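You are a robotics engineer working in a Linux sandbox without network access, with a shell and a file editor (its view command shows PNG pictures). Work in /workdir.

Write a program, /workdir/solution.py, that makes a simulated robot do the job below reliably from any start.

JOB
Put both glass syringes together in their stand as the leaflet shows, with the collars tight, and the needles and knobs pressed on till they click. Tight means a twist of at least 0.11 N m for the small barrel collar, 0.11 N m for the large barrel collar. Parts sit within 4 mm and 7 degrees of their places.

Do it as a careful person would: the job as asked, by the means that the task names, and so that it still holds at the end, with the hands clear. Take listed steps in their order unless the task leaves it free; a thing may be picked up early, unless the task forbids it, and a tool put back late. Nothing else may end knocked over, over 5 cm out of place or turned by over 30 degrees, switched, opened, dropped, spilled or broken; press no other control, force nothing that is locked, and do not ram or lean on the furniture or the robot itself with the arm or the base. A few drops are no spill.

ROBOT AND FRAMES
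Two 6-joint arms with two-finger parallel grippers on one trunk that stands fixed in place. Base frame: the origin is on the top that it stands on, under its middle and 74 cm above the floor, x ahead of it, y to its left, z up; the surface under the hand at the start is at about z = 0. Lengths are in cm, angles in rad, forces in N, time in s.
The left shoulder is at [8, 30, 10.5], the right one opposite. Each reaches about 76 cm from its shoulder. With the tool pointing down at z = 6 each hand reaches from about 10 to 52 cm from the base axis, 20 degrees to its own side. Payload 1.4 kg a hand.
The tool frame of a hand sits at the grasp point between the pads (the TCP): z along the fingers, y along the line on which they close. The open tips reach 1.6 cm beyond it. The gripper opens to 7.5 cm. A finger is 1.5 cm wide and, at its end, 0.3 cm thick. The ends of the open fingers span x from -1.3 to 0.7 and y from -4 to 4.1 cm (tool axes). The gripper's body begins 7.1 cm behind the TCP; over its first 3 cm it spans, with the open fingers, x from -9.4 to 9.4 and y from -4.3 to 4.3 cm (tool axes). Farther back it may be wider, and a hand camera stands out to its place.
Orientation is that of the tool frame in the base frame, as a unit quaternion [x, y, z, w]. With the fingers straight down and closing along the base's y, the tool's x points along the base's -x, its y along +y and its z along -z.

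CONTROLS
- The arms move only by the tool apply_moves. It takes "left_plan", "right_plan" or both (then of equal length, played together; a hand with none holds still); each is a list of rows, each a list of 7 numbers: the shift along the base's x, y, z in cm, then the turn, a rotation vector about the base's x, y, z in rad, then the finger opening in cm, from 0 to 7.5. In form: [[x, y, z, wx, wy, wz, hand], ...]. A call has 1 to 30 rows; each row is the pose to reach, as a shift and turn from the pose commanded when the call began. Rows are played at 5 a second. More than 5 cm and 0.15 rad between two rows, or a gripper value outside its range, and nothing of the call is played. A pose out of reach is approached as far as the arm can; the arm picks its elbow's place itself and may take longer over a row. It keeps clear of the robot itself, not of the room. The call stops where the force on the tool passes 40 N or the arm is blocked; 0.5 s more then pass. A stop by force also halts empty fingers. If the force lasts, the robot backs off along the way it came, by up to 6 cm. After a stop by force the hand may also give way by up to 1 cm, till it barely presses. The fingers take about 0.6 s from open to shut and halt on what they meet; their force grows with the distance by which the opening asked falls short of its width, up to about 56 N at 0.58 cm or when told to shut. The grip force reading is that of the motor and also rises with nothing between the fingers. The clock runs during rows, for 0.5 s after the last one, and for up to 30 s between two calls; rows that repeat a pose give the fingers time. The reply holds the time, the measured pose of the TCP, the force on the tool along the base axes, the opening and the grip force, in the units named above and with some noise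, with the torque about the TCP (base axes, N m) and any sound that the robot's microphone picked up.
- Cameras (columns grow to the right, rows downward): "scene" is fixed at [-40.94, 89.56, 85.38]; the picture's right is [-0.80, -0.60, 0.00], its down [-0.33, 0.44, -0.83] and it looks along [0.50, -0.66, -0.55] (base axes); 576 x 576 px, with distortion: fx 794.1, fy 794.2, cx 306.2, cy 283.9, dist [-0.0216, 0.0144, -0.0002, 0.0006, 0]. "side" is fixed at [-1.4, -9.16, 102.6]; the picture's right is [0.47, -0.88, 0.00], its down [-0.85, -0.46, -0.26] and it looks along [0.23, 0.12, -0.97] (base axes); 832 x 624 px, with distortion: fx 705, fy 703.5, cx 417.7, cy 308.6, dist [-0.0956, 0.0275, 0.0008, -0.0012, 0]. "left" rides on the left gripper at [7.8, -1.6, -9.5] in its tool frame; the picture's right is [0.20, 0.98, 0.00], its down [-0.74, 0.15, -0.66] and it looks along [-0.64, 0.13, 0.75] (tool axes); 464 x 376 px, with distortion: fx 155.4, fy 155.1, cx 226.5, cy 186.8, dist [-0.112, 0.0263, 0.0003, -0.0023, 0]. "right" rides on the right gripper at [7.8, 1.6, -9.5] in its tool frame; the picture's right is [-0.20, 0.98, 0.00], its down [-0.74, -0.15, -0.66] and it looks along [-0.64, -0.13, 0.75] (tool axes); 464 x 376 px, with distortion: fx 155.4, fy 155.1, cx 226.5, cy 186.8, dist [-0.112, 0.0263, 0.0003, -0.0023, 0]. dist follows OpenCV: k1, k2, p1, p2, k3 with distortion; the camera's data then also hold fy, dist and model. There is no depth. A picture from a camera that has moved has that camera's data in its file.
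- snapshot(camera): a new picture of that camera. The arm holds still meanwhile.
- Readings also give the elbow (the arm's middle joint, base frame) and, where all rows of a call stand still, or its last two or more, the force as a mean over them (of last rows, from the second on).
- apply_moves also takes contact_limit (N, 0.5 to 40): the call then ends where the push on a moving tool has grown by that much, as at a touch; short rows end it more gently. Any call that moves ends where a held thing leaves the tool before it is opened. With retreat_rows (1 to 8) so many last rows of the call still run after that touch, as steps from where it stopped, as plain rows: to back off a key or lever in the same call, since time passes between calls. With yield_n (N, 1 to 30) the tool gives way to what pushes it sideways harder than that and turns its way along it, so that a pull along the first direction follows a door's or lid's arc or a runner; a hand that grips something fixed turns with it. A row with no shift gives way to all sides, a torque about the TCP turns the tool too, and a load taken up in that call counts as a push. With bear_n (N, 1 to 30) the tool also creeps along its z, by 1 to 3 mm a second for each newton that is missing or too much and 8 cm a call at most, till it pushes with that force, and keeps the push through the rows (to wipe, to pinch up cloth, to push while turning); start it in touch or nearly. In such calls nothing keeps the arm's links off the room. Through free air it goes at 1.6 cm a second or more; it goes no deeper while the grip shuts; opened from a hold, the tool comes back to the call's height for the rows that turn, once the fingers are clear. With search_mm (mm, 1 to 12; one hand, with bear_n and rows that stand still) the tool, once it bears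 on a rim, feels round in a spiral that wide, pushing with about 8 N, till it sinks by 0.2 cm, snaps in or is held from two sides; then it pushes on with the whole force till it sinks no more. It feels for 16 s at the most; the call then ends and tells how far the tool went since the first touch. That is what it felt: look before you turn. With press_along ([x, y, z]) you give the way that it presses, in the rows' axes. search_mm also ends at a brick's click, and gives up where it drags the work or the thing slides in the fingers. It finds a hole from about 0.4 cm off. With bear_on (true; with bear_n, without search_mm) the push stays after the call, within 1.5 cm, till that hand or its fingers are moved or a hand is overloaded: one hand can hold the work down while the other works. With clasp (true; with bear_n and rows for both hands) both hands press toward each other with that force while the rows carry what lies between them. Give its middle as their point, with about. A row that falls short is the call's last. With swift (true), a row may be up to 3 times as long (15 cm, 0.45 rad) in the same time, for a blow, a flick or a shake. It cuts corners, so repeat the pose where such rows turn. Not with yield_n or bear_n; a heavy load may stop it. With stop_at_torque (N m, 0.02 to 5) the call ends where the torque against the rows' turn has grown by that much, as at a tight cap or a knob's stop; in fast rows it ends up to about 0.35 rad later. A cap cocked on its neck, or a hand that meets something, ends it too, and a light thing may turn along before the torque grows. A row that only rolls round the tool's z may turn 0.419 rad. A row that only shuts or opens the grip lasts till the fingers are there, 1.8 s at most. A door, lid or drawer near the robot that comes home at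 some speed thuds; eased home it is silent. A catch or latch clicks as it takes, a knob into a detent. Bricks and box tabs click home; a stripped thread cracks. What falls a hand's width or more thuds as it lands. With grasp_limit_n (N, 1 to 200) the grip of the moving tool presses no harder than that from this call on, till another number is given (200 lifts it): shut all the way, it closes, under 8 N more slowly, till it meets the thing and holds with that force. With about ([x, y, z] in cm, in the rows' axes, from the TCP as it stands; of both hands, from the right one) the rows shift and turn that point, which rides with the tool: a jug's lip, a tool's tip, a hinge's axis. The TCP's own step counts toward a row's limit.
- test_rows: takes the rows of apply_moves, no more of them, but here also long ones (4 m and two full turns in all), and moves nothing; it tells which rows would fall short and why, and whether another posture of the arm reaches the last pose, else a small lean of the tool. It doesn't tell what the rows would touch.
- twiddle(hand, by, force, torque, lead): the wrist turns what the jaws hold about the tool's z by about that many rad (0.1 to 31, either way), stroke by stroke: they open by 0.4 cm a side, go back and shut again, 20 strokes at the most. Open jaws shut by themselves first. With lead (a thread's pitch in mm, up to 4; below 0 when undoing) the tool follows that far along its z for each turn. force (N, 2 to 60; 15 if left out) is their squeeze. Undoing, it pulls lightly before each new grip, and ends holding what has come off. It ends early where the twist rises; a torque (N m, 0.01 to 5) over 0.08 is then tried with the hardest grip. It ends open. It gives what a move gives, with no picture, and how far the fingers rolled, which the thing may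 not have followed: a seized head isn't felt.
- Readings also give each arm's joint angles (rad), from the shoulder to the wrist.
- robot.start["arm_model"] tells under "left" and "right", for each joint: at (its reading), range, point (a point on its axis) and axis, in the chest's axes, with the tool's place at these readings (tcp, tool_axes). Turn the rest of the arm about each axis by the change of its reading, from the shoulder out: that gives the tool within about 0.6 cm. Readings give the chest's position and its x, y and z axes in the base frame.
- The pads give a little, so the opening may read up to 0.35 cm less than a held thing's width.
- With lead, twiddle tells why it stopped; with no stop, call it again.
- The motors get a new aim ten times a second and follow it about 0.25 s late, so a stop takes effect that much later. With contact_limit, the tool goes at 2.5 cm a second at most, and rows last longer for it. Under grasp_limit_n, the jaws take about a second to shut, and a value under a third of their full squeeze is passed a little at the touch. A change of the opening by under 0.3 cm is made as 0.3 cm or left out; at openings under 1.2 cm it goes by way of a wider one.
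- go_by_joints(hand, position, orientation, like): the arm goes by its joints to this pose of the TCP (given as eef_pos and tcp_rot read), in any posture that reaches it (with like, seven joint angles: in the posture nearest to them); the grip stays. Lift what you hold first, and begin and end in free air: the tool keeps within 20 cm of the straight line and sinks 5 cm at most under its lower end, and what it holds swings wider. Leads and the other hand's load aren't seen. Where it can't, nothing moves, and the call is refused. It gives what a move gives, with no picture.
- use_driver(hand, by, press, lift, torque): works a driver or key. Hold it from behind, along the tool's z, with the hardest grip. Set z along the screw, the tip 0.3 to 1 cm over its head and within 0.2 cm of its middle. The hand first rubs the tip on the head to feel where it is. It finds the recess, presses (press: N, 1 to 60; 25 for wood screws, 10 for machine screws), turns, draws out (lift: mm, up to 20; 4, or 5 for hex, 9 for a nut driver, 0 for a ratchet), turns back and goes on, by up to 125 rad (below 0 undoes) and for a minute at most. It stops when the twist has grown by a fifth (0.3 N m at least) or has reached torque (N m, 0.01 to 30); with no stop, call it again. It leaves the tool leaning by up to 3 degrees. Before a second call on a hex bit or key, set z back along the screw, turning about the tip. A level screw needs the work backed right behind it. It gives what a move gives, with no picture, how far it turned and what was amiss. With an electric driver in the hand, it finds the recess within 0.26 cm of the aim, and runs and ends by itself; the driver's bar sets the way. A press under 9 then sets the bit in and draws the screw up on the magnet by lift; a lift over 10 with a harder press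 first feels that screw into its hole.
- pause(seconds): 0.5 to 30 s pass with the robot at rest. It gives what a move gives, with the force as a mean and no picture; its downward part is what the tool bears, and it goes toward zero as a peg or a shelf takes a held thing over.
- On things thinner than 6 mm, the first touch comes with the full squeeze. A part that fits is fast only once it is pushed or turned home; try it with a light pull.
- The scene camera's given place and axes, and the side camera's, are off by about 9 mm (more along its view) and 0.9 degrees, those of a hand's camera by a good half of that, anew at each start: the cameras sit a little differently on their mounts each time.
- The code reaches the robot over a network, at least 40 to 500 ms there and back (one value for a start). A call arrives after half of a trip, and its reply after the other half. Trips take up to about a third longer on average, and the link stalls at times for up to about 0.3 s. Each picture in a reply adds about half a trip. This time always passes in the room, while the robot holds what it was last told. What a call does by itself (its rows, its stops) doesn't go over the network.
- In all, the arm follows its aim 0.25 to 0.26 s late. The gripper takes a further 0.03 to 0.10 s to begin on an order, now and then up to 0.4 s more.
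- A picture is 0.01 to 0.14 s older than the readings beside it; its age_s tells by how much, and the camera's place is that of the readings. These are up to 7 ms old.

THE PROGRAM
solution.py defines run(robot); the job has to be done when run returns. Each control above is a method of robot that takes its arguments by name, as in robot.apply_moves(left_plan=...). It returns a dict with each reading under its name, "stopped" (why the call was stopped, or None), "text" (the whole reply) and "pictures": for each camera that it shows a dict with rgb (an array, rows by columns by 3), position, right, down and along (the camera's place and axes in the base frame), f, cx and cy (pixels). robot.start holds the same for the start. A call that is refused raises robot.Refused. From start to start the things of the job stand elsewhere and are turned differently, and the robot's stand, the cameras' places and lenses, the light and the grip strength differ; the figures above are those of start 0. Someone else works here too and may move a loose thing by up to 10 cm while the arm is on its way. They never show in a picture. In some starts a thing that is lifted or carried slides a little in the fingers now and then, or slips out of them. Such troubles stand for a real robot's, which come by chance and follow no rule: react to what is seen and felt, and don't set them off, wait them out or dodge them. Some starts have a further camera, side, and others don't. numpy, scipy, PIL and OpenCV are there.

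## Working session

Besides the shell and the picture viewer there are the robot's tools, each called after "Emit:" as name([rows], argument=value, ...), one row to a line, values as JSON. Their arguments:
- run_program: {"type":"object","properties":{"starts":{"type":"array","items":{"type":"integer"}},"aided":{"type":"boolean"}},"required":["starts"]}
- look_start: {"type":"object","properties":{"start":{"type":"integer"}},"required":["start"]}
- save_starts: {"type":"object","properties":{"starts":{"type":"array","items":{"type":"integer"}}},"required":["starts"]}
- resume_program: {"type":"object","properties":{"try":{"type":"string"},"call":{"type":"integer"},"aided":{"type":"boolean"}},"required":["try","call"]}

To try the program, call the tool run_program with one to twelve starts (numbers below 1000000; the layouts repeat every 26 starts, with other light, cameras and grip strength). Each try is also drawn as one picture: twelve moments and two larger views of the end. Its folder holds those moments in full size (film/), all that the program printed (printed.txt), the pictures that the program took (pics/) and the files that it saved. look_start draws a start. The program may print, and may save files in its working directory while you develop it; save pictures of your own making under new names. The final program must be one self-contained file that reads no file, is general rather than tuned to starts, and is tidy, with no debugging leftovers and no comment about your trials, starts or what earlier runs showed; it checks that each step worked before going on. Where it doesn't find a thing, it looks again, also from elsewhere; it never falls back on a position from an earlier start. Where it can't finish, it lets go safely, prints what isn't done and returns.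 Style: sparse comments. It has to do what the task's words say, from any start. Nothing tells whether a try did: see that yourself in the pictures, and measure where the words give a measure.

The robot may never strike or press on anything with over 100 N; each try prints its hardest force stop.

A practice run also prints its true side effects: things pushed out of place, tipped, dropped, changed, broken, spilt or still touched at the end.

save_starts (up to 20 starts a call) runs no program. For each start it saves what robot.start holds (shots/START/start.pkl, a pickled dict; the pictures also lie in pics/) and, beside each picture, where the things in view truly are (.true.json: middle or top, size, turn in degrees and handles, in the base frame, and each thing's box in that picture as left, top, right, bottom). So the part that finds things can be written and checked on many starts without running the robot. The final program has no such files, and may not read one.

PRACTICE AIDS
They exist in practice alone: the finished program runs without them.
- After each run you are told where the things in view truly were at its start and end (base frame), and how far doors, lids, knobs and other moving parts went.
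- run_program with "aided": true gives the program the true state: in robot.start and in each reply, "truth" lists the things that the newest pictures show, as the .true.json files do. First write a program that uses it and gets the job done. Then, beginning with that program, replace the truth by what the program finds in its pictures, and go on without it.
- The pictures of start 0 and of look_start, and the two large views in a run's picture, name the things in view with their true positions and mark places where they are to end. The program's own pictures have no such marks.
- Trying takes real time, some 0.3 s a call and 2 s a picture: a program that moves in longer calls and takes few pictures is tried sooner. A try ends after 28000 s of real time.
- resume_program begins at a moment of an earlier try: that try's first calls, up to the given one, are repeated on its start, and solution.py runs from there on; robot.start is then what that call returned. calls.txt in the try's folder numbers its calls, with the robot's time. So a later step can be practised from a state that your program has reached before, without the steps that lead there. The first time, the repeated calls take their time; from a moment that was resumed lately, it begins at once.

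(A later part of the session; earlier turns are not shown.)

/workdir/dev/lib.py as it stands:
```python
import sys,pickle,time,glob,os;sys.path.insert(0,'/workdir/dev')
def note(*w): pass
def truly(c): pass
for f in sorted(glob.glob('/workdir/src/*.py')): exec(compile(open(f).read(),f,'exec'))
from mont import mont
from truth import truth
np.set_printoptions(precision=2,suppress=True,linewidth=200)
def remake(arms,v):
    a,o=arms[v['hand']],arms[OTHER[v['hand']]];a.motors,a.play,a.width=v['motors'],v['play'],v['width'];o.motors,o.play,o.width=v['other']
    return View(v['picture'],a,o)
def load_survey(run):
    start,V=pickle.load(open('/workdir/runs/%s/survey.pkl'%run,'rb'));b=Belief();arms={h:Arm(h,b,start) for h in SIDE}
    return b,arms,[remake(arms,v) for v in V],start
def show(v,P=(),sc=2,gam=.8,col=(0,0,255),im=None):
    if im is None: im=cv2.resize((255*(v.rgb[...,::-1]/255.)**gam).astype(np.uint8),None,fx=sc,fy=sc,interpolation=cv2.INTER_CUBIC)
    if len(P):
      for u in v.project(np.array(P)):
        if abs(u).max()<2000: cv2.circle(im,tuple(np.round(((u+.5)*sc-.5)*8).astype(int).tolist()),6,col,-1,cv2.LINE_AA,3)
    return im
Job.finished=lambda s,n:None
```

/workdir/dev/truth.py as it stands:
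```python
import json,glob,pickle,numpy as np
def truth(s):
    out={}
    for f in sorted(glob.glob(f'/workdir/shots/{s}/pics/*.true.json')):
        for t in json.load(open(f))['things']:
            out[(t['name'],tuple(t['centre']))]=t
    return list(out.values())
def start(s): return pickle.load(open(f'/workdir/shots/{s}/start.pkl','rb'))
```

```bash
cd /workdir && grep -E "old|new|stroke|press" runs/055_start100/log.txt | head -150
```

```text
[177 280s] old
[178 281s]      press 3: 0.17 (3; 0.05; 0.4)
[179 282s]      press 6: 0.24 (4; 0.05; 0.4)
[180 283s]      press 3: 0.25 (3; 0.06; 0.3)
[181 285s]      press 0: 0.22 (1; 0.06; 0.1)
[189 292s] new
[190 293s]      stroke 0.24 (0.11)
[191 294s]      press 3: 0.21 (3; 0.07; 0.3)
[192 295s]      press 6: 0.23 (6; 0.12; 0.4)
[193 296s]      press 3: 0.24 (3; 0.13; 0.1)
[194 298s]      press 0: 0.22 (-2; 0.04; 0.5)
[209 312s] old
[210 313s]      press 3: 0.23 (3; 0.04; 0.2)
[211 314s]      press 6: 0.24 (6; 0.06; 0.4)
[212 316s]      press 3: 0.24 (1; 0.07; 0.2)
[213 317s]      press 0: 0.22 (0; 0.03; 0.4)
[226 329s] new
[227 330s]      stroke 0.24 (0.11)
[228 331s]      press 3: 0.21 (3; 0.10; 0.2)
[229 332s]      press 6: 0.22 (6; 0.09; 0.1)
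[230 334s]      press 3: 0.24 (5; 0.11; 0.2)
[231 335s]      press 0: 0.23 (0; 0.09; 0.1)
[246 349s] old
[247 350s]      press 3: 0.23 (2; 0.10; 0.4)
[248 351s]      press 6: 0.22 (6; 0.00; 0.6)
[249 353s]      press 3: 0.26 (3; 0.10; 0.3)
[250 354s]      press 0: 0.24 (-0; 0.06; 0.2)
[259 362s] new
[260 363s]      stroke 0.22 (0.09)
[261 364s]      press 3: 0.20 (2; 0.08; 0.3)
[262 366s]      press 6: 0.23 (5; 0.13; 0.3)
[263 367s]      press 3: 0.23 (4; 0.14; 0.3)
[264 368s]      press 0: 0.21 (-1; 0.05; 0.2)
[278 381s] old
[279 382s]      press 3: 0.21 (3; 0.02; 0.1)
[280 384s]      press 6: 0.22 (5; 0.03; 0.1)
[281 385s]      press 3: 0.22 (5; 0.08; 0.2)
[282 386s]      press 0: 0.18 (-2; 0.08; 0.1)
[291 394s] new
[292 396s]      stroke 0.23 (0.13)
[293 396s]      press 3: 0.23 (2; 0.18; 0.3)
[294 398s]      press 6: 0.21 (4; 0.08; 0.2)
[295 399s]      press 3: 0.22 (3; 0.12; 0.2)
[296 400s]      press 0: 0.18 (-1; 0.06; 0.1)
[315 418s] old
[316 419s]      press 3: 0.21 (3; 0.06; 0.5)
[317 420s]      press 6: 0.21 (6; 0.09; 0.4)
[318 422s]      press 3: 0.20 (2; 0.06; 0.2)
[319 423s]      press 0: 0.23 (0; 0.05; 0.4)
[327 430s] new
[328 431s]      stroke 0.21 (0.11)
[329 432s]      press 3: 0.20 (3; 0.09; 0.1)
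[330 434s]      press 6: 0.27 (5; 0.11; 0.3)
[331 435s]      press 3: 0.25 (2; 0.12; 0.1)
[332 436s]      press 0: 0.20 (-0; 0.07; 0.4)
[347 450s] old
[348 451s]      press 3: 0.19 (2; 0.03; 0.3)
[349 452s]      press 6: 0.22 (6; 0.06; 0.2)
[350 454s]      press 3: 0.23 (4; 0.04; 0.2)
[351 455s]      press 0: 0.25 (0; 0.11; 0.1)
[359 462s] new
[360 463s]      stroke 0.24 (0.14)
[361 465s]      press 3: 0.20 (2; 0.10; 0.4)
[362 466s]      press 6: 0.24 (4; 0.05; 0.2)
[363 467s]      press 3: 0.21 (4; 0.11; 0.3)
[364 468s]      press 0: 0.20 (-1; 0.07; 0.3)
[379 483s] old
[380 484s]      press 3: 0.19 (2; 0.03; 0.3)
[381 485s]      press 6: 0.19 (6; 0.04; 0.3)
[382 486s]      press 3: 0.20 (3; 0.04; 0.4)
[383 487s]      press 0: 0.17 (1; 0.02; 0.2)
[393 497s] new
[394 498s]      stroke 0.21 (0.15)
[395 499s]      press 3: 0.20 (2; 0.07; 0.2)
[396 500s]      press 6: 0.24 (3; 0.08; 0.1)
[397 501s]      press 3: 0.24 (3; 0.16; 0.2)
[398 502s]      press 0: 0.23 (1; 0.09; 0.4)
[412 516s] old
[413 517s]      press 3: 0.21 (3; 0.05; 0.5)
[414 518s]      press 6: 0.22 (7; 0.06; 0.5)
[415 519s]      press 3: 0.24 (3; 0.08; 0.1)
[416 520s]      press 0: 0.20 (0; 0.05; 0.2)
[427 531s] new
[428 532s]      stroke 0.19 (0.11)
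[429 533s]      press 3: 0.19 (-1; 0.05; 0.3)
[430 534s]      press 6: 0.19 (4; 0.04; 0.3)
[431 535s]      press 3: 0.18 (3; 0.07; 0.3)
[432 536s]      press 0: 0.16 (-1; 0.06; 0.1)
[446 550s] old
[447 551s]      press 3: 0.19 (2; 0.04; 0.3)
[448 552s]      press 6: 0.23 (6; 0.01; 0.5)
[449 553s]      press 3: 0.23 (4; 0.05; 0.4)
[450 554s]      press 0: 0.21 (-0; 0.05; 0.5)
[457 561s] new
[458 562s]      stroke 0.18 (0.08)
[459 563s]      press 3: 0.21 (1; 0.03; 0.3)
[460 564s]      press 6: 0.23 (7; 0.07; 0.4)
[461 565s]      press 3: 0.24 (3; 0.12; 0.3)
[462 567s]      press 0: 0.20 (1; 0.08; 0.3)
[477 581s] old
[478 582s]      press 3: 0.17 (2; 0.06; 0.5)
[479 583s]      press 6: 0.20 (5; 0.03; 0.4)
[480 584s]      press 3: 0.22 (3; 0.01; 0.3)
[481 586s]      press 0: 0.17 (0; 0.10; 0.2)
[490 594s] new
[491 595s]      stroke 0.20 (0.17)
[492 596s]      press 3: 0.15 (3; 0.09; 0.6)
[493 598s]      press 6: 0.16 (5; 0.03; 0.4)
[494 599s]      press 3: 0.15 (2; 0.06; 0.1)
[495 600s]      press 0: 0.14 (-1; 0.07; 0.2)
[512 616s] old
[513 617s]      press 3: 0.16 (3; 0.02; 0.5)
[514 618s]      press 6: 0.16 (5; 0.04; 0.3)
[515 620s]      press 3: 0.15 (1; 0.02; 0.0)
[516 621s]      press 0: 0.19 (-0; 0.02; 0.3)
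[524 628s] new
[525 629s]      stroke 0.19 (0.10)
[526 630s]      press 3: 0.18 (2; 0.04; 0.1)
[527 632s]      press 6: 0.21 (7; 0.09; 0.2)
[528 633s]      press 3: 0.21 (3; 0.11; 0.2)
[529 634s]      press 0: 0.17 (-0; 0.12; 0.4)
[543 647s] old
[544 649s]      press 3: 0.21 (2; 0.08; 0.3)
[545 650s]      press 6: 0.25 (5; 0.02; 0.1)
[546 651s]      press 3: 0.22 (2; 0.06; 0.1)
[547 652s]      press 0: 0.20 (0; 0.05; 0.1)
[557 662s] new
[558 663s]      stroke 0.24 (0.05)
[559 664s]      press 3: 0.23 (2; 0.04; 0.2)
[560 665s]      press 6: 0.24 (5; 0.09; 0.2)
[561 666s]      press 3: 0.23 (4; 0.06; 0.2)
[562 667s]      press 0: 0.22 (1; 0.08; 0.3)
[576 680s] old
[577 682s]      press 3: 0.22 (2; 0.02; 0.0)
[578 683s]      press 6: 0.23 (5; 0.07; 0.4)
[579 684s]      press 3: 0.23 (2; 0.06; 0.1)
[580 685s]      press 0: 0.20 (1; 0.04; 0.3)
[588 693s] new
[589 694s]      stroke 0.19 (0.09)
[590 695s]      press 3: 0.22 (3; 0.08; 0.3)
[591 696s]      press 6: 0.22 (6; 0.06; 0.4)
[592 697s]      press 3: 0.21 (3; 0.11; 0.2)
[593 698s]      press 0: 0.19 (-0; 0.10; 0.4)
[610 715s] old
[611 716s]      press 3: 0.21 (3; 0.03; 0.4)
[612 717s]      press 6: 0.21 (6; 0.03; 0.4)
[613 718s]      press 3: 0.20 (3; 0.01; 0.3)
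[614 719s]      press 0: 0.18 (2; 0.03; 0.1)
[623 728s] new
[624 729s]      stroke 0.22 (0.08)
```

```bash
cd /workdir && cat build.sh && diff -r dev/src_035 src
```

```text
#!/bin/bash
# build.sh            -> final ; build.sh "{cfg}" -> with development hooks
cd /workdir
python3 - "$1" <<'P'
import sys,glob
s=''.join(open(f).read() for f in sorted(glob.glob('src/*.py')))
if sys.argv[1]: s+=open('dev/hook.py').read().replace('__CFG__',sys.argv[1])
else: s=''.join(l for l in s.splitlines(True) if not l.strip().startswith('note(') and not l.rstrip().endswith('# dev'))
open('solution.py','w').write(s)
P
python3 -m py_compile solution.py && wc -l solution.py
diff -r dev/src_035/g_eyes.py src/g_eyes.py
176,177c176,177
<     def shown_better(self, views, thing, holder, z, x):
<         """Believes a thing to sit in a holder instead, if the views show it better there."""
---
>     def stayed_behind(self, views, thing, holder, z, x):
>         """Believes a thing to be still in its holder, if the views show it better there or miss it where it should be."""
178a179
>         missed = self.shown(views, thing, 25) < .35
180c181
<         if self.shown(views, thing, otherwise=0) > before + .1:
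---
>         if missed or self.shown(views, thing, otherwise=0) > before + .1:
diff -r dev/src_035/h_hands.py src/h_hands.py
207c207
<     def through(self, arm, R, gate, aside=np.zeros(3)):
---
>     def through(self, arm, R, gate, offset=(0, 0)):
208a209,210
>         aside = rot(2, heading_of(R)) @ vec(*offset, 0)
> 
247c249
<             goal = self.through(arm, R, gate, rot(2, heading_of(R)) @ vec(*offset, 0))
---
>             goal = self.through(arm, R, gate, offset)
315,316c317,318
<     def press(self, arm, goal, tip, deepest, force):
<         """Presses straight down ever harder till a click, and eases off. Tells if it clicked."""
---
>     def press(self, arm, goal, tip, deepest, force, stroke):
>         """Goes down by the stroke, presses ever harder till a click, and eases off. Tells if it clicked."""
334a337,339
>             if stroke:
>                 self.nudge(arm, *goal(arm.pose()[0][2] - goal(0)[0][2] - stroke))
>                 note('     stroke %.2f (%.2f)' % ((goal(0)[0] - arm.pose()[0])[2], norm((goal(0)[0] - arm.pose()[0])[:2])))
350c355,356
<         """Presses the held part on to a push fit that it enters freely by lead_in, once for each force."""
---
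>         """Presses the held part on to a push fit that it enters freely by lead_in, once for each force.
>         A fit with no lead-in is met in one stroke, so that the part does not graze its rim."""
354,356c360,367
<             goal = self.enter(arm, R, gate, lead_in, ASIDE[attempt + (attempt > 0):])
<             self.lower(arm, goal, depth + .3, .2, .5)
<             if self.press(arm, goal, gate.tip, depth + .8, force):
---
>             offsets = ASIDE[attempt + (attempt > 0):]
>             if lead_in:
>                 goal = self.enter(arm, R, gate, lead_in, offsets)
>                 self.lower(arm, goal, depth + .3, .2, .5)
>             else:
>                 goal = self.through(arm, R, gate, offsets[0])
>                 self.glide(arm, lambda rise: goal(rise + .45), (.2,))
>             if self.press(arm, goal, gate.tip, depth + .8, force, 0 if lead_in else 1):
diff -r dev/src_035/i_job.py src/i_job.py
30c30
<         self.click_on(arm, R, gate, -.1, NEEDLE_LENGTH - NEEDLE_OUT, (21, 27, 33))
---
>         self.click_on(arm, R, gate, 0, NEEDLE_LENGTH - NEEDLE_OUT, (21, 27, 33))
37c37
<         if self.shown_better(self.observe(self.watchers), needle, block, z, x):
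---
>         if self.stayed_behind(self.observe(self.watchers), needle, block, z, x):
```

```bash
cd /workdir && ./build.sh && grep -nE "note\(|# dev|__CFG__|truth|open\(|pickle" solution.py; python3 -m pyflakes solution.py 2>/dev/null; sed -n '/def press/,/def turn_home/p' solution.py | head -90; cat dev/dry.py | head -40
```

```text
2164 solution.py
    def press(self, arm, goal, tip, deepest, force, stroke):
        """Goes down by the stroke, presses ever harder till a click, and eases off. Tells if it clicked."""
        rest, drift, heard = arm.push.copy(), np.zeros(6), len(self.sounds)

        def bear(push):
            links, point = arm.links, arm.held.point(tip)
            arm.strain = joint_torques(arm.hand, links, point, push * UP)[1:5]
            p, R = goal(arm.pose()[0][2] - goal(0)[0][2])
            here = forward(arm.hand, arm.motors)
            drift[:] += .4 * row_between(here, arm.aimed(p, R))
            bent = row_between(here, forward(arm.hand, arm.motors + arm.give(links, point, push)))
            self.nudge(arm, p, R, rest + bent + drift - arm.push)
            miss = goal(0)[0] - arm.pose()[0]
            return norm(miss[:2]) < .6 and miss[2] < deepest

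        def clicked():
            return any('snap' in sound or 'click' in sound for sound in self.sounds[heard:])

        try:
            if stroke:
                self.nudge(arm, *goal(arm.pose()[0][2] - goal(0)[0][2] - stroke))
            for push in range(3, force + 1, 3):
                if not bear(push) or clicked():
                    break
            bear(push / 2)
            bear(0)
        except Dropped:
            raise
        except Trouble:
            self.ease(arm, rest[2])
        finally:
            arm.strain = np.zeros(4)
        return clicked()

    def click_on(self, arm, R, gate, lead_in, depth, forces):
        """Presses the held part on to a push fit that it enters freely by lead_in, once for each force.
        A fit with no lead-in is met in one stroke, so that the part does not graze its rim."""
        for attempt, force in enumerate(forces):
            self.glide(arm, lambda rise: self.through(arm, R, gate)(rise + .9), (), .15)
            self.observe(self.watchers, gate.holder)
            offsets = ASIDE[attempt + (attempt > 0):]
            if lead_in:
                goal = self.enter(arm, R, gate, lead_in, offsets)
                self.lower(arm, goal, depth + .3, .2, .5)
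            else:
                goal = self.through(arm, R, gate, offsets[0])
                self.glide(arm, lambda rise: goal(rise + .45), (.2,))
            if self.press(arm, goal, gate.tip, depth + .8, force, 0 if lead_in else 1):
                return
            self.raise_part(arm, depth + 1.2, 2)
        raise Trouble('the %s did not click on to the %s' % (gate.part.name, gate.holder.name))


# ---------------------------------------------------------------- screwing with two hands

HOLD_POINT, HOLD_HEIGHT, REGRIP, HOP = vec(0, 0, .85), 4.45, .9, .7
PITCH, FULL_TURN, LEAST_TURNS = .15, 2 * math.pi, 1.85
HOME_TWIST, SLIP_TWIST = .21, .13
Screwing = collections.namedtuple('Screwing', 'holder hold turner tilt first last')


def hold_pose(barrel, R, back=0.0):
    return barrel.point(HOLD_HEIGHT) - R @ (HOLD_POINT + back * UP) + .25 * max(back - 2, 0) * UP, R


def turn_pose(collar, heading, tilt, rise=0.0):
    R = aim(heading, tilt)
    return collar.point(grip_height(collar, tilt, .15)) + rise * UP - R @ GRASPS['collar'].point, R


class Wrists(Hands):
    def plan_screwing(self, barrel, collar):
        """Picks the hand that holds the barrel, and the longest stroke beside it for the hand that turns."""
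        best, soft = (-30, None), self.names(barrel)
        for holder in self.arms.values():
            turner = self.arms[OTHER[holder.hand]]
            strokes, space = [], self.space(turner, soft, alone=True)
            for tilt in vec(35, 27, 43, 51) * DEG:
                links = np.array([turner.reach(*turn_pose(collar, HEADINGS, tilt, rise)) for rise in (-.3, 5)])
                gap = space.gap(links, width(collar) + 1.6, leeway=.06).min(0)
                strokes.append((tilt, gap > .5, turner.spheres(links[:, gap > .5], width(collar) + REGRIP),
                                np.minimum(gap, 2) - turner.dislike(links).max(0) - abs(tilt - 35 * DEG)))
            space = self.space(holder, soft + ['stand'], alone=True)
            for tilt in vec(97, 92, 84, 76) * DEG:
                R = aim(HEADINGS, tilt)
                links = np.array([holder.reach(*hold_pose(barrel, R, back)) for back in (0, 2.5, 5)])
                gap = space.gap(links, width(barrel) + 1.8, leeway=.05).min(0)
                ease = np.minimum(gap, 1.3) - holder.dislike(links).max(0)
                for i, (turn_tilt, free, spheres, turn_ease) in itertools.product(np.flatnonzero(gap > .5), strokes):
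                    apart = np.zeros(len(HEADINGS))
# the whole job on a make-believe robot without errors, pictures or contact: tests the planners
from lib import *
import lib
from truth import start
LOG=[]
def note(*w): LOG.append(' '.join('%.2f'%x if isinstance(x,float) else str(x) for x in w))
lib.note=note
class Fake:
    class Refused(Exception): pass
    def __init__(s,n):
        s.start=dict(start(n));s.st={k:v for k,v in s.start.items() if k!='pictures'};s.st.update(stopped=None,text='');s.calls=s.rows=0;s.q={};s.low={}
    def apply_moves(s,**k):
        s.calls+=1
        for h in SIDE:
            P=k.get(h+'_plan')
            if not P: continue
            P=np.array(P);assert len(P)<=30;s.rows+=len(P)
            d=np.diff(np.vstack([np.zeros(7),P]),axis=0);assert norm(d[:,:3]).max()<5
            Rs=[np.eye(3)]+[exp_rot(r[3:6]) for r in P];assert max(norm(log_rot(b@a.T)) for a,b in zip(Rs,Rs[1:]))<.15
            arm=s.job.arms[h];p,R=forward(h,arm.motors);p=p+P[-1,:3];R=Rs[-1]@R;q=inverse(h,p,R);g=SIDE[h]
            assert np.isfinite(q).all()
            s.st[h+'_eef_pos']=p.tolist();s.st[h+'_joint angles']=[-g*q[0],q[1],0,q[2],q[3],g*q[4]+math.pi/2,g*q[5]]
            s.st[h+'_opening']=P[-1,6] or (arm.width if arm.held or getattr(arm,'shut',0) else 0)
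        return dict(s.st)
def inject(job,n,rng=None):
    sc=job.scene;T=truth(n);by={t['name']:t for t in T};by.setdefault('leaflet',dict(centre=[63,np.mean([t['centre'][1] for t in T if 'block' in t['name'] or 'stand' in t['name']])],yaw=-90));knobs=[t for t in T if 'knob' in t['name']]
    for name in ON_TABLE+('leaflet',):
        th=sc[name];t={'stand':by['syringe stand'],'small collar':by['small barrel collar'],'large collar':by['large barrel collar'],'small knob':knobs[0],'large knob':knobs[1]}.get(name) or by[name]
        th.put(None,vec(*t['centre'][:2],0),rot(2,t['yaw']*DEG),np.zeros(6));th.ever_found=True
        if name in HOLDS: fill(sc,th)
    sc.wall=min(-41.8,np.mean([t['centre'][1] for t in T if 'block' in t['name'] or 'stand' in t['name']])-60)
class Dry(Job):
    def observe(self,arms,*needed):
        for a in self.arms.values(): self.weigh(a)
        self.robot.calls+=len(arms);return []
    def close_on(self,arm,part):
        arm.shut=1;arm.width=self.robot.st[arm.hand+'_opening']=width(part)-.1;self.grip(arm,0);return True
    def lower(self,arm,goal,depth,step,strain):
        if strain==.55: depth-=.5
        self.line(arm,*goal(-depth));return depth
```

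Emit:
run_program(starts=[112,113,114,115,116,117,118,119,120,121,122,123], aided=false)

```text
start 112: the program ran to its end; ended at 1130 s after 847 calls; force stops 0; side effects: none; picture: runs/056_start112/film.png
truly, at the start (base frame, cm): syringe stand middle [32.9, 4.6, 5.9], turned 176.0 degrees; small syringe barrel middle [42.2, 26.0, 4.1], turned -115.0 degrees; small syringe plunger middle [33.0, -10.4, 5.2], turned -102.0 degrees; large syringe barrel middle [37.9, 17.0, 4.7], turned -115.0 degrees; large syringe plunger middle [30.9, -20.2, 5.8], turned -102.0 degrees; capped syringe needle middle [21.7, 21.1, 3.8], turned -87.0 degrees; small barrel collar middle [16.9, -7.4, 0.7], turned -125.0 degrees; thumb knob middle [38.6, -42.8, 0.8], turned 71.0 degrees; capped syringe needle middle [22.1, 15.1, 3.8], turned -87.0 degrees; large barrel collar middle [15.4, -19.0, 0.7], turned -78.0 degrees; thumb knob middle [31.0, -31.2, 0.8], turned 84.0 degrees; barrel block middle [40.1, 21.5, 1.7], turned -115.0 degrees; plunger block middle [32.0, -15.3, 0.8], turned -102.0 degrees; needle block middle [21.9, 18.1, 2.2], turned -87.0 degrees; leaflet middle [58.3, -5.8, 13.3], turned -90.0 degrees
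truly, at the end (base frame, cm): syringe stand middle [32.9, 4.6, 5.9], turned 176.0 degrees; small syringe barrel middle [38.0, 4.2, 12.3], turned -150.0 degrees; small syringe plunger middle [38.0, 4.2, 14.5], turned -88.0 degrees; large syringe barrel middle [28.0, 5.0, 12.9], turned -140.0 degrees; large syringe plunger middle [28.0, 5.0, 15.1], turned -68.0 degrees; capped syringe needle middle [38.0, 4.2, 6.2], turned -129.0 degrees; small barrel collar middle [38.0, 4.2, 15.9], turned -91.0 degrees; thumb knob middle [38.0, 4.2, 19.0], turned 139.0 degrees; capped syringe needle middle [28.0, 5.0, 6.1], turned -97.0 degrees; large barrel collar middle [28.0, 5.0, 17.1], turned -5.0 degrees; thumb knob middle [28.0, 5.0, 20.2], turned 152.0 degrees; needle block middle [21.9, 18.1, 2.2], turned -86.0 degrees; barrel block middle [40.0, 21.5, 1.7], turned -115.0 degrees; plunger block middle [32.0, -15.3, 0.8], turned -103.0 degrees
Both syringes are assembled.

start 113: the program ran to its end; ended at 1461 s after 867 calls; force stops 0; side effects: none; picture: runs/056_start113/film.png
truly, at the start (base frame, cm): syringe stand middle [39.4, 13.6, 5.9], turned -65.0 degrees; small syringe barrel middle [42.3, 41.0, 4.1], turned -69.0 degrees; small syringe plunger middle [38.3, -8.8, 5.2], turned -97.0 degrees; large syringe barrel middle [45.8, 31.6, 4.7], turned -69.0 degrees; large syringe plunger middle [37.0, -18.8, 5.8], turned -97.0 degrees; capped syringe needle middle [25.3, 29.5, 3.8], turned -84.0 degrees; small barrel collar middle [25.6, -1.1, 0.7], turned -89.0 degrees; thumb knob middle [50.9, -17.4, 0.8], turned 121.0 degrees; capped syringe needle middle [25.9, 23.5, 3.8], turned -84.0 degrees; large barrel collar middle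 [19.3, -3.5, 0.7], turned -51.0 degrees; thumb knob middle [21.6, 7.1, 0.8], turned 151.0 degrees; barrel block middle [44.0, 36.3, 1.7], turned -69.0 degrees; needle block middle [25.6, 26.5, 2.2], turned -84.0 degrees; plunger block middle [37.6, -13.8, 0.8], turned -97.0 degrees; leaflet middle [62.3, 17.5, 13.3], turned -87.0 degrees
truly, at the end (base frame, cm): syringe stand middle [39.4, 13.6, 5.9], turned -65.0 degrees; small syringe barrel middle [37.3, 18.2, 12.3], turned -105.0 degrees; small syringe plunger middle [37.3, 18.1, 14.5], turned -65.0 degrees; large syringe barrel middle [41.6, 9.1, 12.9], turned -99.0 degrees; large syringe plunger middle [41.6, 9.0, 15.1], turned -72.0 degrees; capped syringe needle middle [37.3, 18.2, 6.1], turned -126.0 degrees; small barrel collar middle [37.3, 18.2, 15.9], turned -50.0 degrees; thumb knob middle [41.6, 9.0, 20.2], turned 121.0 degrees; capped syringe needle middle [41.6, 9.1, 6.1], turned -122.0 degrees; large barrel collar middle [41.6, 9.1, 17.1], turned -16.0 degrees; thumb knob middle [37.3, 18.1, 19.0], turned -171.0 degrees; needle block middle [25.6, 26.5, 2.2], turned -84.0 degrees; barrel block middle [44.0, 36.3, 1.7], turned -69.0 degrees; plunger block middle [37.6, -13.8, 0.8], turned -98.0 degrees
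tighten collar (large): the left hand does not get to its place
Both syringes are assembled.

start 114: the program ran to its end; ended at 1117 s after 842 calls; force stops 0; side effects: none; picture: runs/056_start114/film.png
truly, at the start (base frame, cm): syringe stand middle [37.5, 15.7, 5.9], turned -82.0 degrees; small syringe barrel middle [45.2, 46.5, 4.1], turned -78.0 degrees; small syringe plunger middle [44.5, -4.2, 5.2], turned -84.0 degrees; large syringe barrel middle [47.3, 36.7, 4.7], turned -78.0 degrees; large syringe plunger middle [45.6, -14.1, 5.8], turned -84.0 degrees; capped syringe needle middle [32.0, 43.9, 3.8], turned -58.0 degrees; small barrel collar middle [23.5, 12.1, 0.7], turned -124.0 degrees; thumb knob middle [22.1, 19.4, 0.8], turned 112.0 degrees; capped syringe needle middle [35.2, 38.8, 3.8], turned -58.0 degrees; large barrel collar middle [32.6, -7.8, 0.7], turned -94.0 degrees; thumb knob middle [54.0, -21.5, 0.8], turned 11.0 degrees; needle block middle [33.6, 41.4, 2.2], turned -58.0 degrees; plunger block middle [45.1, -9.1, 0.8], turned -84.0 degrees; barrel block middle [46.2, 41.6, 1.7], turned -78.0 degrees
truly, at the end (base frame, cm): syringe stand middle [37.5, 15.7, 5.9], turned -82.0 degrees; small syringe barrel middle [36.8, 20.6, 12.3], turned -121.0 degrees; small syringe plunger middle [36.8, 20.6, 14.5], turned -63.0 degrees; large syringe barrel middle [38.2, 10.7, 12.9], turned -120.0 degrees; large syringe plunger middle [38.2, 10.7, 15.1], turned -75.0 degrees; capped syringe needle middle [36.8, 20.6, 6.1], turned -104.0 degrees; small barrel collar middle [36.8, 20.6, 15.9], turned -96.0 degrees; thumb knob middle [36.8, 20.6, 19.0], turned 164.0 degrees; capped syringe needle middle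 [38.2, 10.7, 6.1], turned -109.0 degrees; large barrel collar middle [38.2, 10.7, 17.1], turned -72.0 degrees; thumb knob middle [38.2, 10.7, 20.2], turned 56.0 degrees; needle block middle [33.6, 41.4, 2.2], turned -59.0 degrees; barrel block middle [46.2, 41.6, 1.7], turned -78.0 degrees; plunger block middle [45.0, -9.1, 0.8], turned -85.0 degrees
Both syringes are assembled.

start 115: the program ran to its end; ended at 2598 s after 1534 calls; force stops 0; side effects: none; picture: runs/056_start115/film.png
truly, at the start (base frame, cm): syringe stand middle [28.4, 12.6, 5.9], turned 167.0 degrees; small syringe barrel middle [36.3, 39.9, 4.1], turned -80.0 degrees; small syringe plunger middle [40.2, -16.7, 5.2], turned -108.0 degrees; large syringe barrel middle [38.1, 30.0, 4.7], turned -80.0 degrees; large syringe plunger middle [37.2, -26.3, 5.8], turned -108.0 degrees; capped syringe needle middle [24.7, 33.8, 3.8], turned -92.0 degrees; small barrel collar middle [18.5, -6.5, 0.7], turned -59.0 degrees; thumb knob middle [30.1, -5.1, 0.8], turned -52.0 degrees; capped syringe needle middle [24.5, 27.8, 3.8], turned -92.0 degrees; large barrel collar middle [35.8, -9.4, 0.7], turned -109.0 degrees; thumb knob middle [49.5, -14.2, 0.8], turned -37.0 degrees; barrel block middle [37.2, 35.0, 1.7], turned -80.0 degrees; plunger block middle [38.7, -21.5, 0.8], turned -108.0 degrees; needle block middle [24.6, 30.8, 2.2], turned -92.0 degrees; leaflet middle [54.9, 16.0, 13.3], turned -93.0 degrees
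truly, at the end (base frame, cm): syringe stand middle [28.4, 12.6, 5.9], turned 167.0 degrees; small syringe barrel middle [33.3, 11.4, 12.3], turned -134.0 degrees; small syringe plunger middle [33.3, 11.4, 14.5], turned -93.0 degrees; large syringe barrel middle [23.5, 13.6, 12.9], turned -130.0 degrees; large syringe plunger middle [23.5, 13.6, 15.1], turned -48.0 degrees; capped syringe needle middle [23.5, 13.6, 6.1], turned -173.0 degrees; small barrel collar middle [33.3, 11.4, 15.9], turned -24.0 degrees; thumb knob middle [33.3, 11.4, 19.0], turned -30.0 degrees; capped syringe needle middle [33.3, 11.4, 6.1], turned -155.0 degrees; large barrel collar middle [23.5, 13.6, 17.1], turned -105.0 degrees; thumb knob middle [23.5, 13.6, 20.2], turned 32.0 degrees; needle block middle [24.6, 30.8, 2.2], turned -92.0 degrees; barrel block middle [37.1, 34.9, 1.7], turned -80.0 degrees; plunger block middle [38.6, -21.5, 0.8], turned -108.0 degrees; leaflet middle [54.9, 16.0, 13.3], turned -93.0 degrees
survey: cannot find the barrel block
survey: cannot find the barrel block
survey: cannot find the barrel block
survey: cannot find the barrel block
Both syringes are assembled.

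start 116: the program ran to its end; ended at 1297 s after 905 calls; force stops 0; side effects: none; picture: runs/056_start116/film.png
truly, at the start (base frame, cm): syringe stand middle [35.3, 3.2, 5.9], turned 178.0 degrees; small syringe barrel middle [41.0, 23.9, 4.1], turned -115.0 degrees; small syringe plunger middle [36.9, -20.3, 5.2], turned -82.0 degrees; large syringe barrel middle [36.7, 14.8, 4.7], turned -115.0 degrees; large syringe plunger middle [38.3, -30.2, 5.8], turned -82.0 degrees; capped syringe needle middle [14.8, 11.8, 3.8], turned -55.0 degrees; small barrel collar middle [27.7, -16.1, 0.7], turned -116.0 degrees; thumb knob middle [50.0, -41.5, 0.8], turned -68.0 degrees; capped syringe needle middle [18.2, 6.9, 3.8], turned -55.0 degrees; large barrel collar middle [24.8, -27.8, 0.7], turned -115.0 degrees; thumb knob middle [38.3, -41.4, 0.8], turned -46.0 degrees; plunger block middle [37.6, -25.2, 0.8], turned -82.0 degrees; barrel block middle [38.9, 19.4, 1.7], turned -115.0 degrees; needle block middle [16.5, 9.3, 2.2], turned -55.0 degrees; leaflet middle [60.4, -0.3, 13.3], turned -88.0 degrees
truly, at the end (base frame, cm): syringe stand middle [35.3, 3.2, 5.9], turned 178.0 degrees; small syringe barrel middle [40.4, 3.0, 12.3], turned -147.0 degrees; small syringe plunger middle [40.3, 3.0, 14.5], turned -58.0 degrees; large syringe barrel middle [30.4, 3.4, 12.9], turned -141.0 degrees; large syringe plunger middle [30.4, 3.4, 15.1], turned -28.0 degrees; capped syringe needle middle [40.4, 3.0, 6.1], turned -82.0 degrees; small barrel collar middle [40.4, 3.0, 15.9], turned -87.0 degrees; thumb knob middle [30.4, 3.4, 20.2], turned -1.0 degrees; capped syringe needle middle [30.4, 3.4, 6.1], turned -28.0 degrees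; large barrel collar middle [30.4, 3.4, 17.1], turned -48.0 degrees; thumb knob middle [40.3, 3.0, 19.0], turned 21.0 degrees; plunger block middle [37.3, -25.2, 0.8], turned -82.0 degrees; barrel block middle [38.8, 19.4, 1.7], turned -115.0 degrees; needle block middle [16.5, 9.3, 2.2], turned -55.0 degrees
Both syringes are assembled.

start 117: the program ran to its end; ended at 1162 s after 873 calls; force stops 0; side effects: none; picture: runs/056_start117/film.png
truly, at the start (base frame, cm): syringe stand middle [28.9, -0.7, 5.9], turned 8.0 degrees; small syringe barrel middle [43.5, 25.8, 4.1], turned -101.0 degrees; small syringe plunger middle [46.5, -12.1, 5.2], turned -92.0 degrees; large syringe barrel middle [41.6, 16.0, 4.7], turned -101.0 degrees; large syringe plunger middle [46.2, -22.1, 5.8], turned -92.0 degrees; capped syringe needle middle [20.4, 17.6, 3.8], turned -99.0 degrees; small barrel collar middle [33.3, -11.5, 0.7], turned -95.0 degrees; thumb knob middle [15.4, -44.6, 0.8], turned -115.0 degrees; capped syringe needle middle [19.4, 11.7, 3.8], turned -99.0 degrees; large barrel collar middle [36.8, -18.5, 0.7], turned -77.0 degrees; thumb knob middle [42.4, -36.8, 0.8], turned 112.0 degrees; barrel block middle [42.6, 20.9, 1.7], turned -101.0 degrees; plunger block middle [46.3, -17.1, 0.8], turned -92.0 degrees; needle block middle [19.9, 14.7, 2.2], turned -99.0 degrees; leaflet middle [63.0, -8.9, 13.3], turned -90.0 degrees
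truly, at the end (base frame, cm): syringe stand middle [28.9, -0.7, 5.9], turned 8.0 degrees; small syringe barrel middle [24.0, -1.3, 12.3], turned -153.0 degrees; small syringe plunger middle [24.0, -1.3, 14.5], turned -53.0 degrees; large syringe barrel middle [33.9, 0.0, 12.9], turned -124.0 degrees; large syringe plunger middle [33.9, 0.0, 15.1], turned -61.0 degrees; capped syringe needle middle [33.9, 0.0, 6.1], turned -115.0 degrees; small barrel collar middle [24.0, -1.3, 15.9], turned -72.0 degrees; thumb knob middle [33.9, 0.0, 20.2], turned 13.0 degrees; capped syringe needle middle [24.0, -1.3, 6.1], turned -114.0 degrees; large barrel collar middle [33.9, 0.0, 17.1], turned -56.0 degrees; thumb knob middle [24.0, -1.3, 19.0], turned 179.0 degrees; barrel block middle [42.5, 20.9, 1.7], turned -101.0 degrees; needle block middle [19.9, 14.7, 2.2], turned -99.0 degrees; plunger block middle [46.2, -17.1, 0.8], turned -93.0 degrees
Both syringes are assembled.

start 118: the program ran to its end; ended at 1564 s after 973 calls; force stops 0; side effects: none; picture: runs/056_start118/film.png
truly, at the start (base frame, cm): syringe stand middle [36.9, 0.7, 5.9], turned 161.0 degrees; small syringe barrel middle [37.3, 29.8, 4.1], turned -93.0 degrees; small syringe plunger middle [41.0, -22.3, 5.2], turned -75.0 degrees; large syringe barrel middle [36.9, 19.8, 4.7], turned -93.0 degrees; large syringe plunger middle [43.6, -31.9, 5.8], turned -75.0 degrees; capped syringe needle middle [28.6, 19.7, 3.8], turned -92.0 degrees; small barrel collar middle [25.8, -15.3, 0.7], turned -104.0 degrees; thumb knob middle [21.4, -28.9, 0.8], turned 154.0 degrees; capped syringe needle middle [28.4, 13.7, 3.8], turned -92.0 degrees; large barrel collar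 middle [39.8, -13.8, 0.7], turned -126.0 degrees; thumb knob middle [19.3, -16.9, 0.8], turned -47.0 degrees; barrel block middle [37.1, 24.8, 1.7], turned -93.0 degrees; plunger block middle [42.3, -27.1, 0.8], turned -75.0 degrees; needle block middle [28.5, 16.7, 2.2], turned -92.0 degrees; leaflet middle [61.7, -7.8, 13.3], turned -89.0 degrees
truly, at the end (base frame, cm): syringe stand middle [36.9, 0.7, 5.9], turned 161.0 degrees; small syringe barrel middle [41.5, -0.9, 12.3], turned -136.0 degrees; small syringe plunger middle [41.5, -0.9, 14.5], turned -55.0 degrees; large syringe barrel middle [32.1, 2.3, 12.9], turned -123.0 degrees; large syringe plunger middle [32.1, 2.2, 15.1], turned -23.0 degrees; capped syringe needle middle [32.1, 2.3, 6.1], turned -142.0 degrees; small barrel collar middle [41.5, -0.9, 15.9], turned -108.0 degrees; thumb knob middle [41.5, -0.9, 19.0], turned -116.0 degrees; capped syringe needle middle [41.5, -0.9, 6.1], turned -140.0 degrees; large barrel collar middle [32.1, 2.3, 17.1], turned -120.0 degrees; thumb knob middle [32.1, 2.2, 20.2], turned -13.0 degrees; barrel block middle [37.0, 24.8, 1.7], turned -92.0 degrees; plunger block middle [42.1, -27.1, 0.8], turned -75.0 degrees; needle block middle [28.4, 16.3, 2.2], turned -94.0 degrees
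Both syringes are assembled.

start 119: the program ran to its end; ended at 1194 s after 903 calls; force stops 0; side effects: none; picture: runs/056_start119/film.png
truly, at the start (base frame, cm): syringe stand middle [32.5, 12.0, 5.9], turned 120.0 degrees; small syringe barrel middle [39.8, 38.4, 4.1], turned -55.0 degrees; small syringe plunger middle [45.7, -9.2, 5.2], turned -93.0 degrees; large syringe barrel middle [45.5, 30.1, 4.7], turned -55.0 degrees; large syringe plunger middle [45.0, -19.2, 5.8], turned -93.0 degrees; capped syringe needle middle [29.0, 38.6, 3.8], turned -95.0 degrees; small barrel collar middle [37.4, -6.5, 0.7], turned -79.0 degrees; thumb knob middle [46.5, 0.6, 0.8], turned -97.0 degrees; capped syringe needle middle [28.5, 32.6, 3.8], turned -95.0 degrees; large barrel collar middle [24.8, -11.6, 0.7], turned -53.0 degrees; thumb knob middle [19.0, -18.3, 0.8], turned -59.0 degrees; barrel block middle [42.7, 34.3, 1.7], turned -55.0 degrees; needle block middle [28.8, 35.6, 2.2], turned -95.0 degrees; plunger block middle [45.3, -14.2, 0.8], turned -93.0 degrees; leaflet middle [61.5, 13.0, 13.3], turned -91.0 degrees
truly, at the end (base frame, cm): syringe stand middle [32.5, 12.0, 5.9], turned 120.0 degrees; small syringe barrel middle [35.1, 7.7, 12.3], turned -108.0 degrees; small syringe plunger middle [35.1, 7.6, 14.5], turned -94.0 degrees; large syringe barrel middle [30.1, 16.3, 12.9], turned -89.0 degrees; large syringe plunger middle [30.1, 16.2, 15.1], turned -76.0 degrees; capped syringe needle middle [30.1, 16.3, 6.1], turned -126.0 degrees; small barrel collar middle [35.1, 7.7, 15.9], turned -65.0 degrees; thumb knob middle [30.1, 16.2, 20.2], turned -127.0 degrees; capped syringe needle middle [35.1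, 7.7, 6.1], turned -156.0 degrees; large barrel collar middle [30.1, 16.3, 17.1], turned -19.0 degrees; thumb knob middle [35.1, 7.6, 19.0], turned -24.0 degrees; needle block middle [28.7, 35.6, 2.2], turned -95.0 degrees; barrel block middle [42.6, 34.3, 1.7], turned -55.0 degrees; plunger block middle [45.3, -14.0, 0.8], turned -94.0 degrees
Both syringes are assembled.

start 120: the program ran to its end; ended at 1708 s after 1269 calls; force stops 0; side effects: none; picture: runs/056_start120/film.png
truly, at the start (base frame, cm): syringe stand middle [17.9, 6.8, 5.9], turned -134.0 degrees; small syringe barrel middle [39.2, 27.9, 4.1], turned -96.0 degrees; small syringe plunger middle [39.0, -14.7, 5.2], turned -115.0 degrees; large syringe barrel middle [38.1, 17.9, 4.7], turned -96.0 degrees; large syringe plunger middle [34.7, -23.7, 5.8], turned -115.0 degrees; capped syringe needle middle [27.3, 29.7, 3.8], turned -97.0 degrees; small barrel collar middle [34.5, 5.0, 0.7], turned -119.0 degrees; thumb knob middle [26.5, -22.8, 0.8], turned 176.0 degrees; capped syringe needle middle [26.5, 23.8, 3.8], turned -97.0 degrees; large barrel collar middle [18.8, -8.5, 0.7], turned -91.0 degrees; thumb knob middle [24.3, -8.5, 0.8], turned -152.0 degrees; barrel block middle [38.7, 22.9, 1.7], turned -96.0 degrees; plunger block middle [36.9, -19.2, 0.8], turned -115.0 degrees; needle block middle [26.9, 26.7, 2.2], turned -97.0 degrees; leaflet middle [57.3, 9.2, 13.3], turned -95.0 degrees
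truly, at the end (base frame, cm): syringe stand middle [17.9, 6.8, 5.9], turned -134.0 degrees; small syringe barrel middle [21.3, 10.5, 12.3], turned -140.0 degrees; small syringe plunger middle [21.3, 10.5, 14.5], turned -70.0 degrees; large syringe barrel middle [14.5, 3.3, 12.9], turned -140.0 degrees; large syringe plunger middle [14.5, 3.3, 15.1], turned -59.0 degrees; capped syringe needle middle [14.5, 3.3, 6.1], turned -147.0 degrees; small barrel collar middle [21.3, 10.4, 15.9], turned -89.0 degrees; thumb knob middle [14.5, 3.3, 20.2], turned -124.0 degrees; capped syringe needle middle [21.3, 10.5, 6.1], turned -132.0 degrees; large barrel collar middle [14.5, 3.3, 17.1], turned -53.0 degrees; thumb knob middle [21.3, 10.5, 19.0], turned -102.0 degrees; needle block middle [26.9, 26.7, 2.2], turned -97.0 degrees; plunger block middle [36.8, -19.3, 0.8], turned -115.0 degrees; barrel block middle [38.6, 22.9, 1.7], turned -96.0 degrees
survey: cannot find the barrel block
fit plunger (large): the large plunger does not go home in the large barrel
fit plunger (large): the large plunger does not go home in the large barrel
Both syringes are assembled.

start 121: the program ran to its end; ended at 1408 s after 867 calls; force stops 0; side effects: none; picture: runs/056_start121/film.png
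truly, at the start (base frame, cm): syringe stand middle [37.6, -1.4, 5.9], turned -54.0 degrees; small syringe barrel middle [45.8, 25.1, 4.1], turned -82.0 degrees; small syringe plunger middle [37.6, -19.3, 5.2], turned -67.0 degrees; large syringe barrel middle [47.1, 15.2, 4.7], turned -82.0 degrees; large syringe plunger middle [41.4, -28.5, 5.8], turned -67.0 degrees; capped syringe needle middle [20.3, 15.7, 3.8], turned -111.0 degrees; small barrel collar middle [25.2, -22.6, 0.7], turned -86.0 degrees; thumb knob middle [15.0, -30.3, 0.8], turned -48.0 degrees; capped syringe needle middle [18.1, 10.1, 3.8], turned -111.0 degrees; large barrel collar middle [17.2, -20.9, 0.7], turned -76.0 degrees; thumb knob middle [17.7, -5.9, 0.8], turned -47.0 degrees; plunger block middle [39.5, -23.9, 0.8], turned -67.0 degrees; barrel block middle [46.4, 20.1, 1.7], turned -82.0 degrees; needle block middle [19.2, 12.9, 2.2], turned -111.0 degrees; leaflet middle [62.3, -0.3, 13.3], turned -93.0 degrees
truly, at the end (base frame, cm): syringe stand middle [28.7, -4.7, 5.9], turned -52.0 degrees; small syringe barrel middle [25.6, -0.8, 12.3], turned -136.0 degrees; small syringe plunger middle [25.6, -0.8, 14.5], turned -28.0 degrees; large syringe barrel middle [31.8, -8.7, 12.9], turned -113.0 degrees; large syringe plunger middle [31.8, -8.7, 15.1], turned -32.0 degrees; capped syringe needle middle [31.8, -8.7, 6.1], turned -149.0 degrees; small barrel collar middle [25.6, -0.8, 15.9], turned -43.0 degrees; thumb knob middle [31.8, -8.7, 20.2], turned -56.0 degrees; capped syringe needle middle [25.6, -0.8, 6.1], turned -136.0 degrees; large barrel collar middle [31.8, -8.7, 17.1], turned -46.0 degrees; thumb knob middle [25.6, -0.8, 19.0], turned -39.0 degrees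; plunger block middle [39.4, -23.9, 0.8], turned -68.0 degrees; needle block middle [19.2, 12.9, 2.2], turned -111.0 degrees; barrel block middle [46.4, 20.1, 1.7], turned -82.0 degrees
Both syringes are assembled.

start 122: the program ran to its end; ended at 1458 s after 911 calls; force stops 0; side effects: none; picture: runs/056_start122/film.png
truly, at the start (base frame, cm): syringe stand middle [35.3, 6.3, 5.9], turned -96.0 degrees; small syringe barrel middle [36.2, 32.3, 4.1], turned -63.0 degrees; small syringe plunger middle [43.4, -13.3, 5.2], turned -90.0 degrees; large syringe barrel middle [40.7, 23.3, 4.7], turned -63.0 degrees; large syringe plunger middle [43.3, -23.3, 5.8], turned -90.0 degrees; capped syringe needle middle [27.7, 28.3, 3.8], turned -90.0 degrees; small barrel collar middle [15.0, 0.7, 0.7], turned -62.0 degrees; thumb knob middle [44.7, -3.6, 0.8], turned 102.0 degrees; capped syringe needle middle [27.7, 22.3, 3.8], turned -90.0 degrees; large barrel collar middle [24.4, -3.0, 0.7], turned -66.0 degrees; thumb knob middle [20.0, -8.9, 0.8], turned 109.0 degrees; barrel block middle [38.5, 27.8, 1.7], turned -63.0 degrees; needle block middle [27.7, 25.3, 2.2], turned -90.0 degrees; plunger block middle [43.3, -18.3, 0.8], turned -90.0 degrees; leaflet middle [58.8, 10.2, 13.3], turned -92.0 degrees
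truly, at the end (base frame, cm): syringe stand middle [35.3, 6.3, 5.9], turned -96.0 degrees; small syringe barrel middle [35.8, 11.2, 12.3], turned -103.0 degrees; small syringe plunger middle [35.8, 11.2, 14.5], turned -94.0 degrees; large syringe barrel middle [34.8, 1.3, 12.9], turned -102.0 degrees; large syringe plunger middle [34.9, 1.3, 15.1], turned -57.0 degrees; capped syringe needle middle [34.8, 1.3, 6.1], turned -138.0 degrees; small barrel collar middle [35.8, 11.2, 15.9], turned -19.0 degrees; thumb knob middle [34.9, 1.3, 20.2], turned 42.0 degrees; capped syringe needle middle [35.8, 11.2, 6.1], turned 148.0 degrees; large barrel collar middle [34.8, 1.3, 17.1], turned -45.0 degrees; thumb knob middle [35.8, 11.2, 19.0], turned 147.0 degrees; needle block middle [27.5, 25.3, 2.2], turned -91.0 degrees; barrel block middle [38.4, 27.8, 1.7], turned -63.0 degrees; plunger block middle [43.1, -18.2, 0.8], turned -91.0 degrees
Both syringes are assembled.

start 123: the program ran to its end; ended at 1225 s after 941 calls; force stops 0; side effects: none; picture: runs/056_start123/film.png
truly, at the start (base frame, cm): syringe stand middle [23.0, -6.7, 5.9], turned -66.0 degrees; small syringe barrel middle [37.9, 8.9, 4.1], turned -89.0 degrees; small syringe plunger middle [31.1, -30.5, 5.2], turned -78.0 degrees; large syringe barrel middle [38.0, -1.1, 4.7], turned -89.0 degrees; large syringe plunger middle [33.1, -40.3, 5.8], turned -78.0 degrees; capped syringe needle middle [27.0, 20.0, 3.8], turned -86.0 degrees; small barrel collar middle [31.6, -21.9, 0.7], turned -88.0 degrees; thumb knob middle [5.6, -42.8, 0.8], turned -155.0 degrees; capped syringe needle middle [27.5, 14.0, 3.8], turned -86.0 degrees; large barrel collar middle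 [16.2, -25.7, 0.7], turned -107.0 degrees; thumb knob middle [24.8, -36.7, 0.8], turned 120.0 degrees; plunger block middle [32.1, -35.4, 0.8], turned -78.0 degrees; needle block middle [27.3, 17.0, 2.2], turned -86.0 degrees; barrel block middle [37.9, 3.9, 1.7], turned -89.0 degrees; leaflet middle [56.2, 0.8, 13.3], turned -84.0 degrees
truly, at the end (base frame, cm): syringe stand middle [23.0, -6.7, 5.9], turned -66.0 degrees; small syringe barrel middle [20.9, -2.1, 12.3], turned -91.0 degrees; small syringe plunger middle [21.0, -2.1, 14.5], turned -28.0 degrees; large syringe barrel middle [24.9, -11.3, 12.9], turned -112.0 degrees; large syringe plunger middle [24.9, -11.3, 15.1], turned -11.0 degrees; capped syringe needle middle [20.9, -2.1, 6.1], turned -141.0 degrees; small barrel collar middle [20.9, -2.1, 15.9], turned -68.0 degrees; thumb knob middle [21.0, -2.1, 19.0], turned 69.0 degrees; capped syringe needle middle [24.9, -11.3, 6.1], turned -100.0 degrees; large barrel collar middle [24.9, -11.3, 17.1], turned 4.0 degrees; thumb knob middle [24.9, -11.3, 20.2], turned -149.0 degrees; plunger block middle [32.1, -35.4, 0.8], turned -79.0 degrees; needle block middle [27.3, 17.0, 2.2], turned -86.0 degrees
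fit knob (large): the large knob is not where it was
Both syringes are assembled.
```

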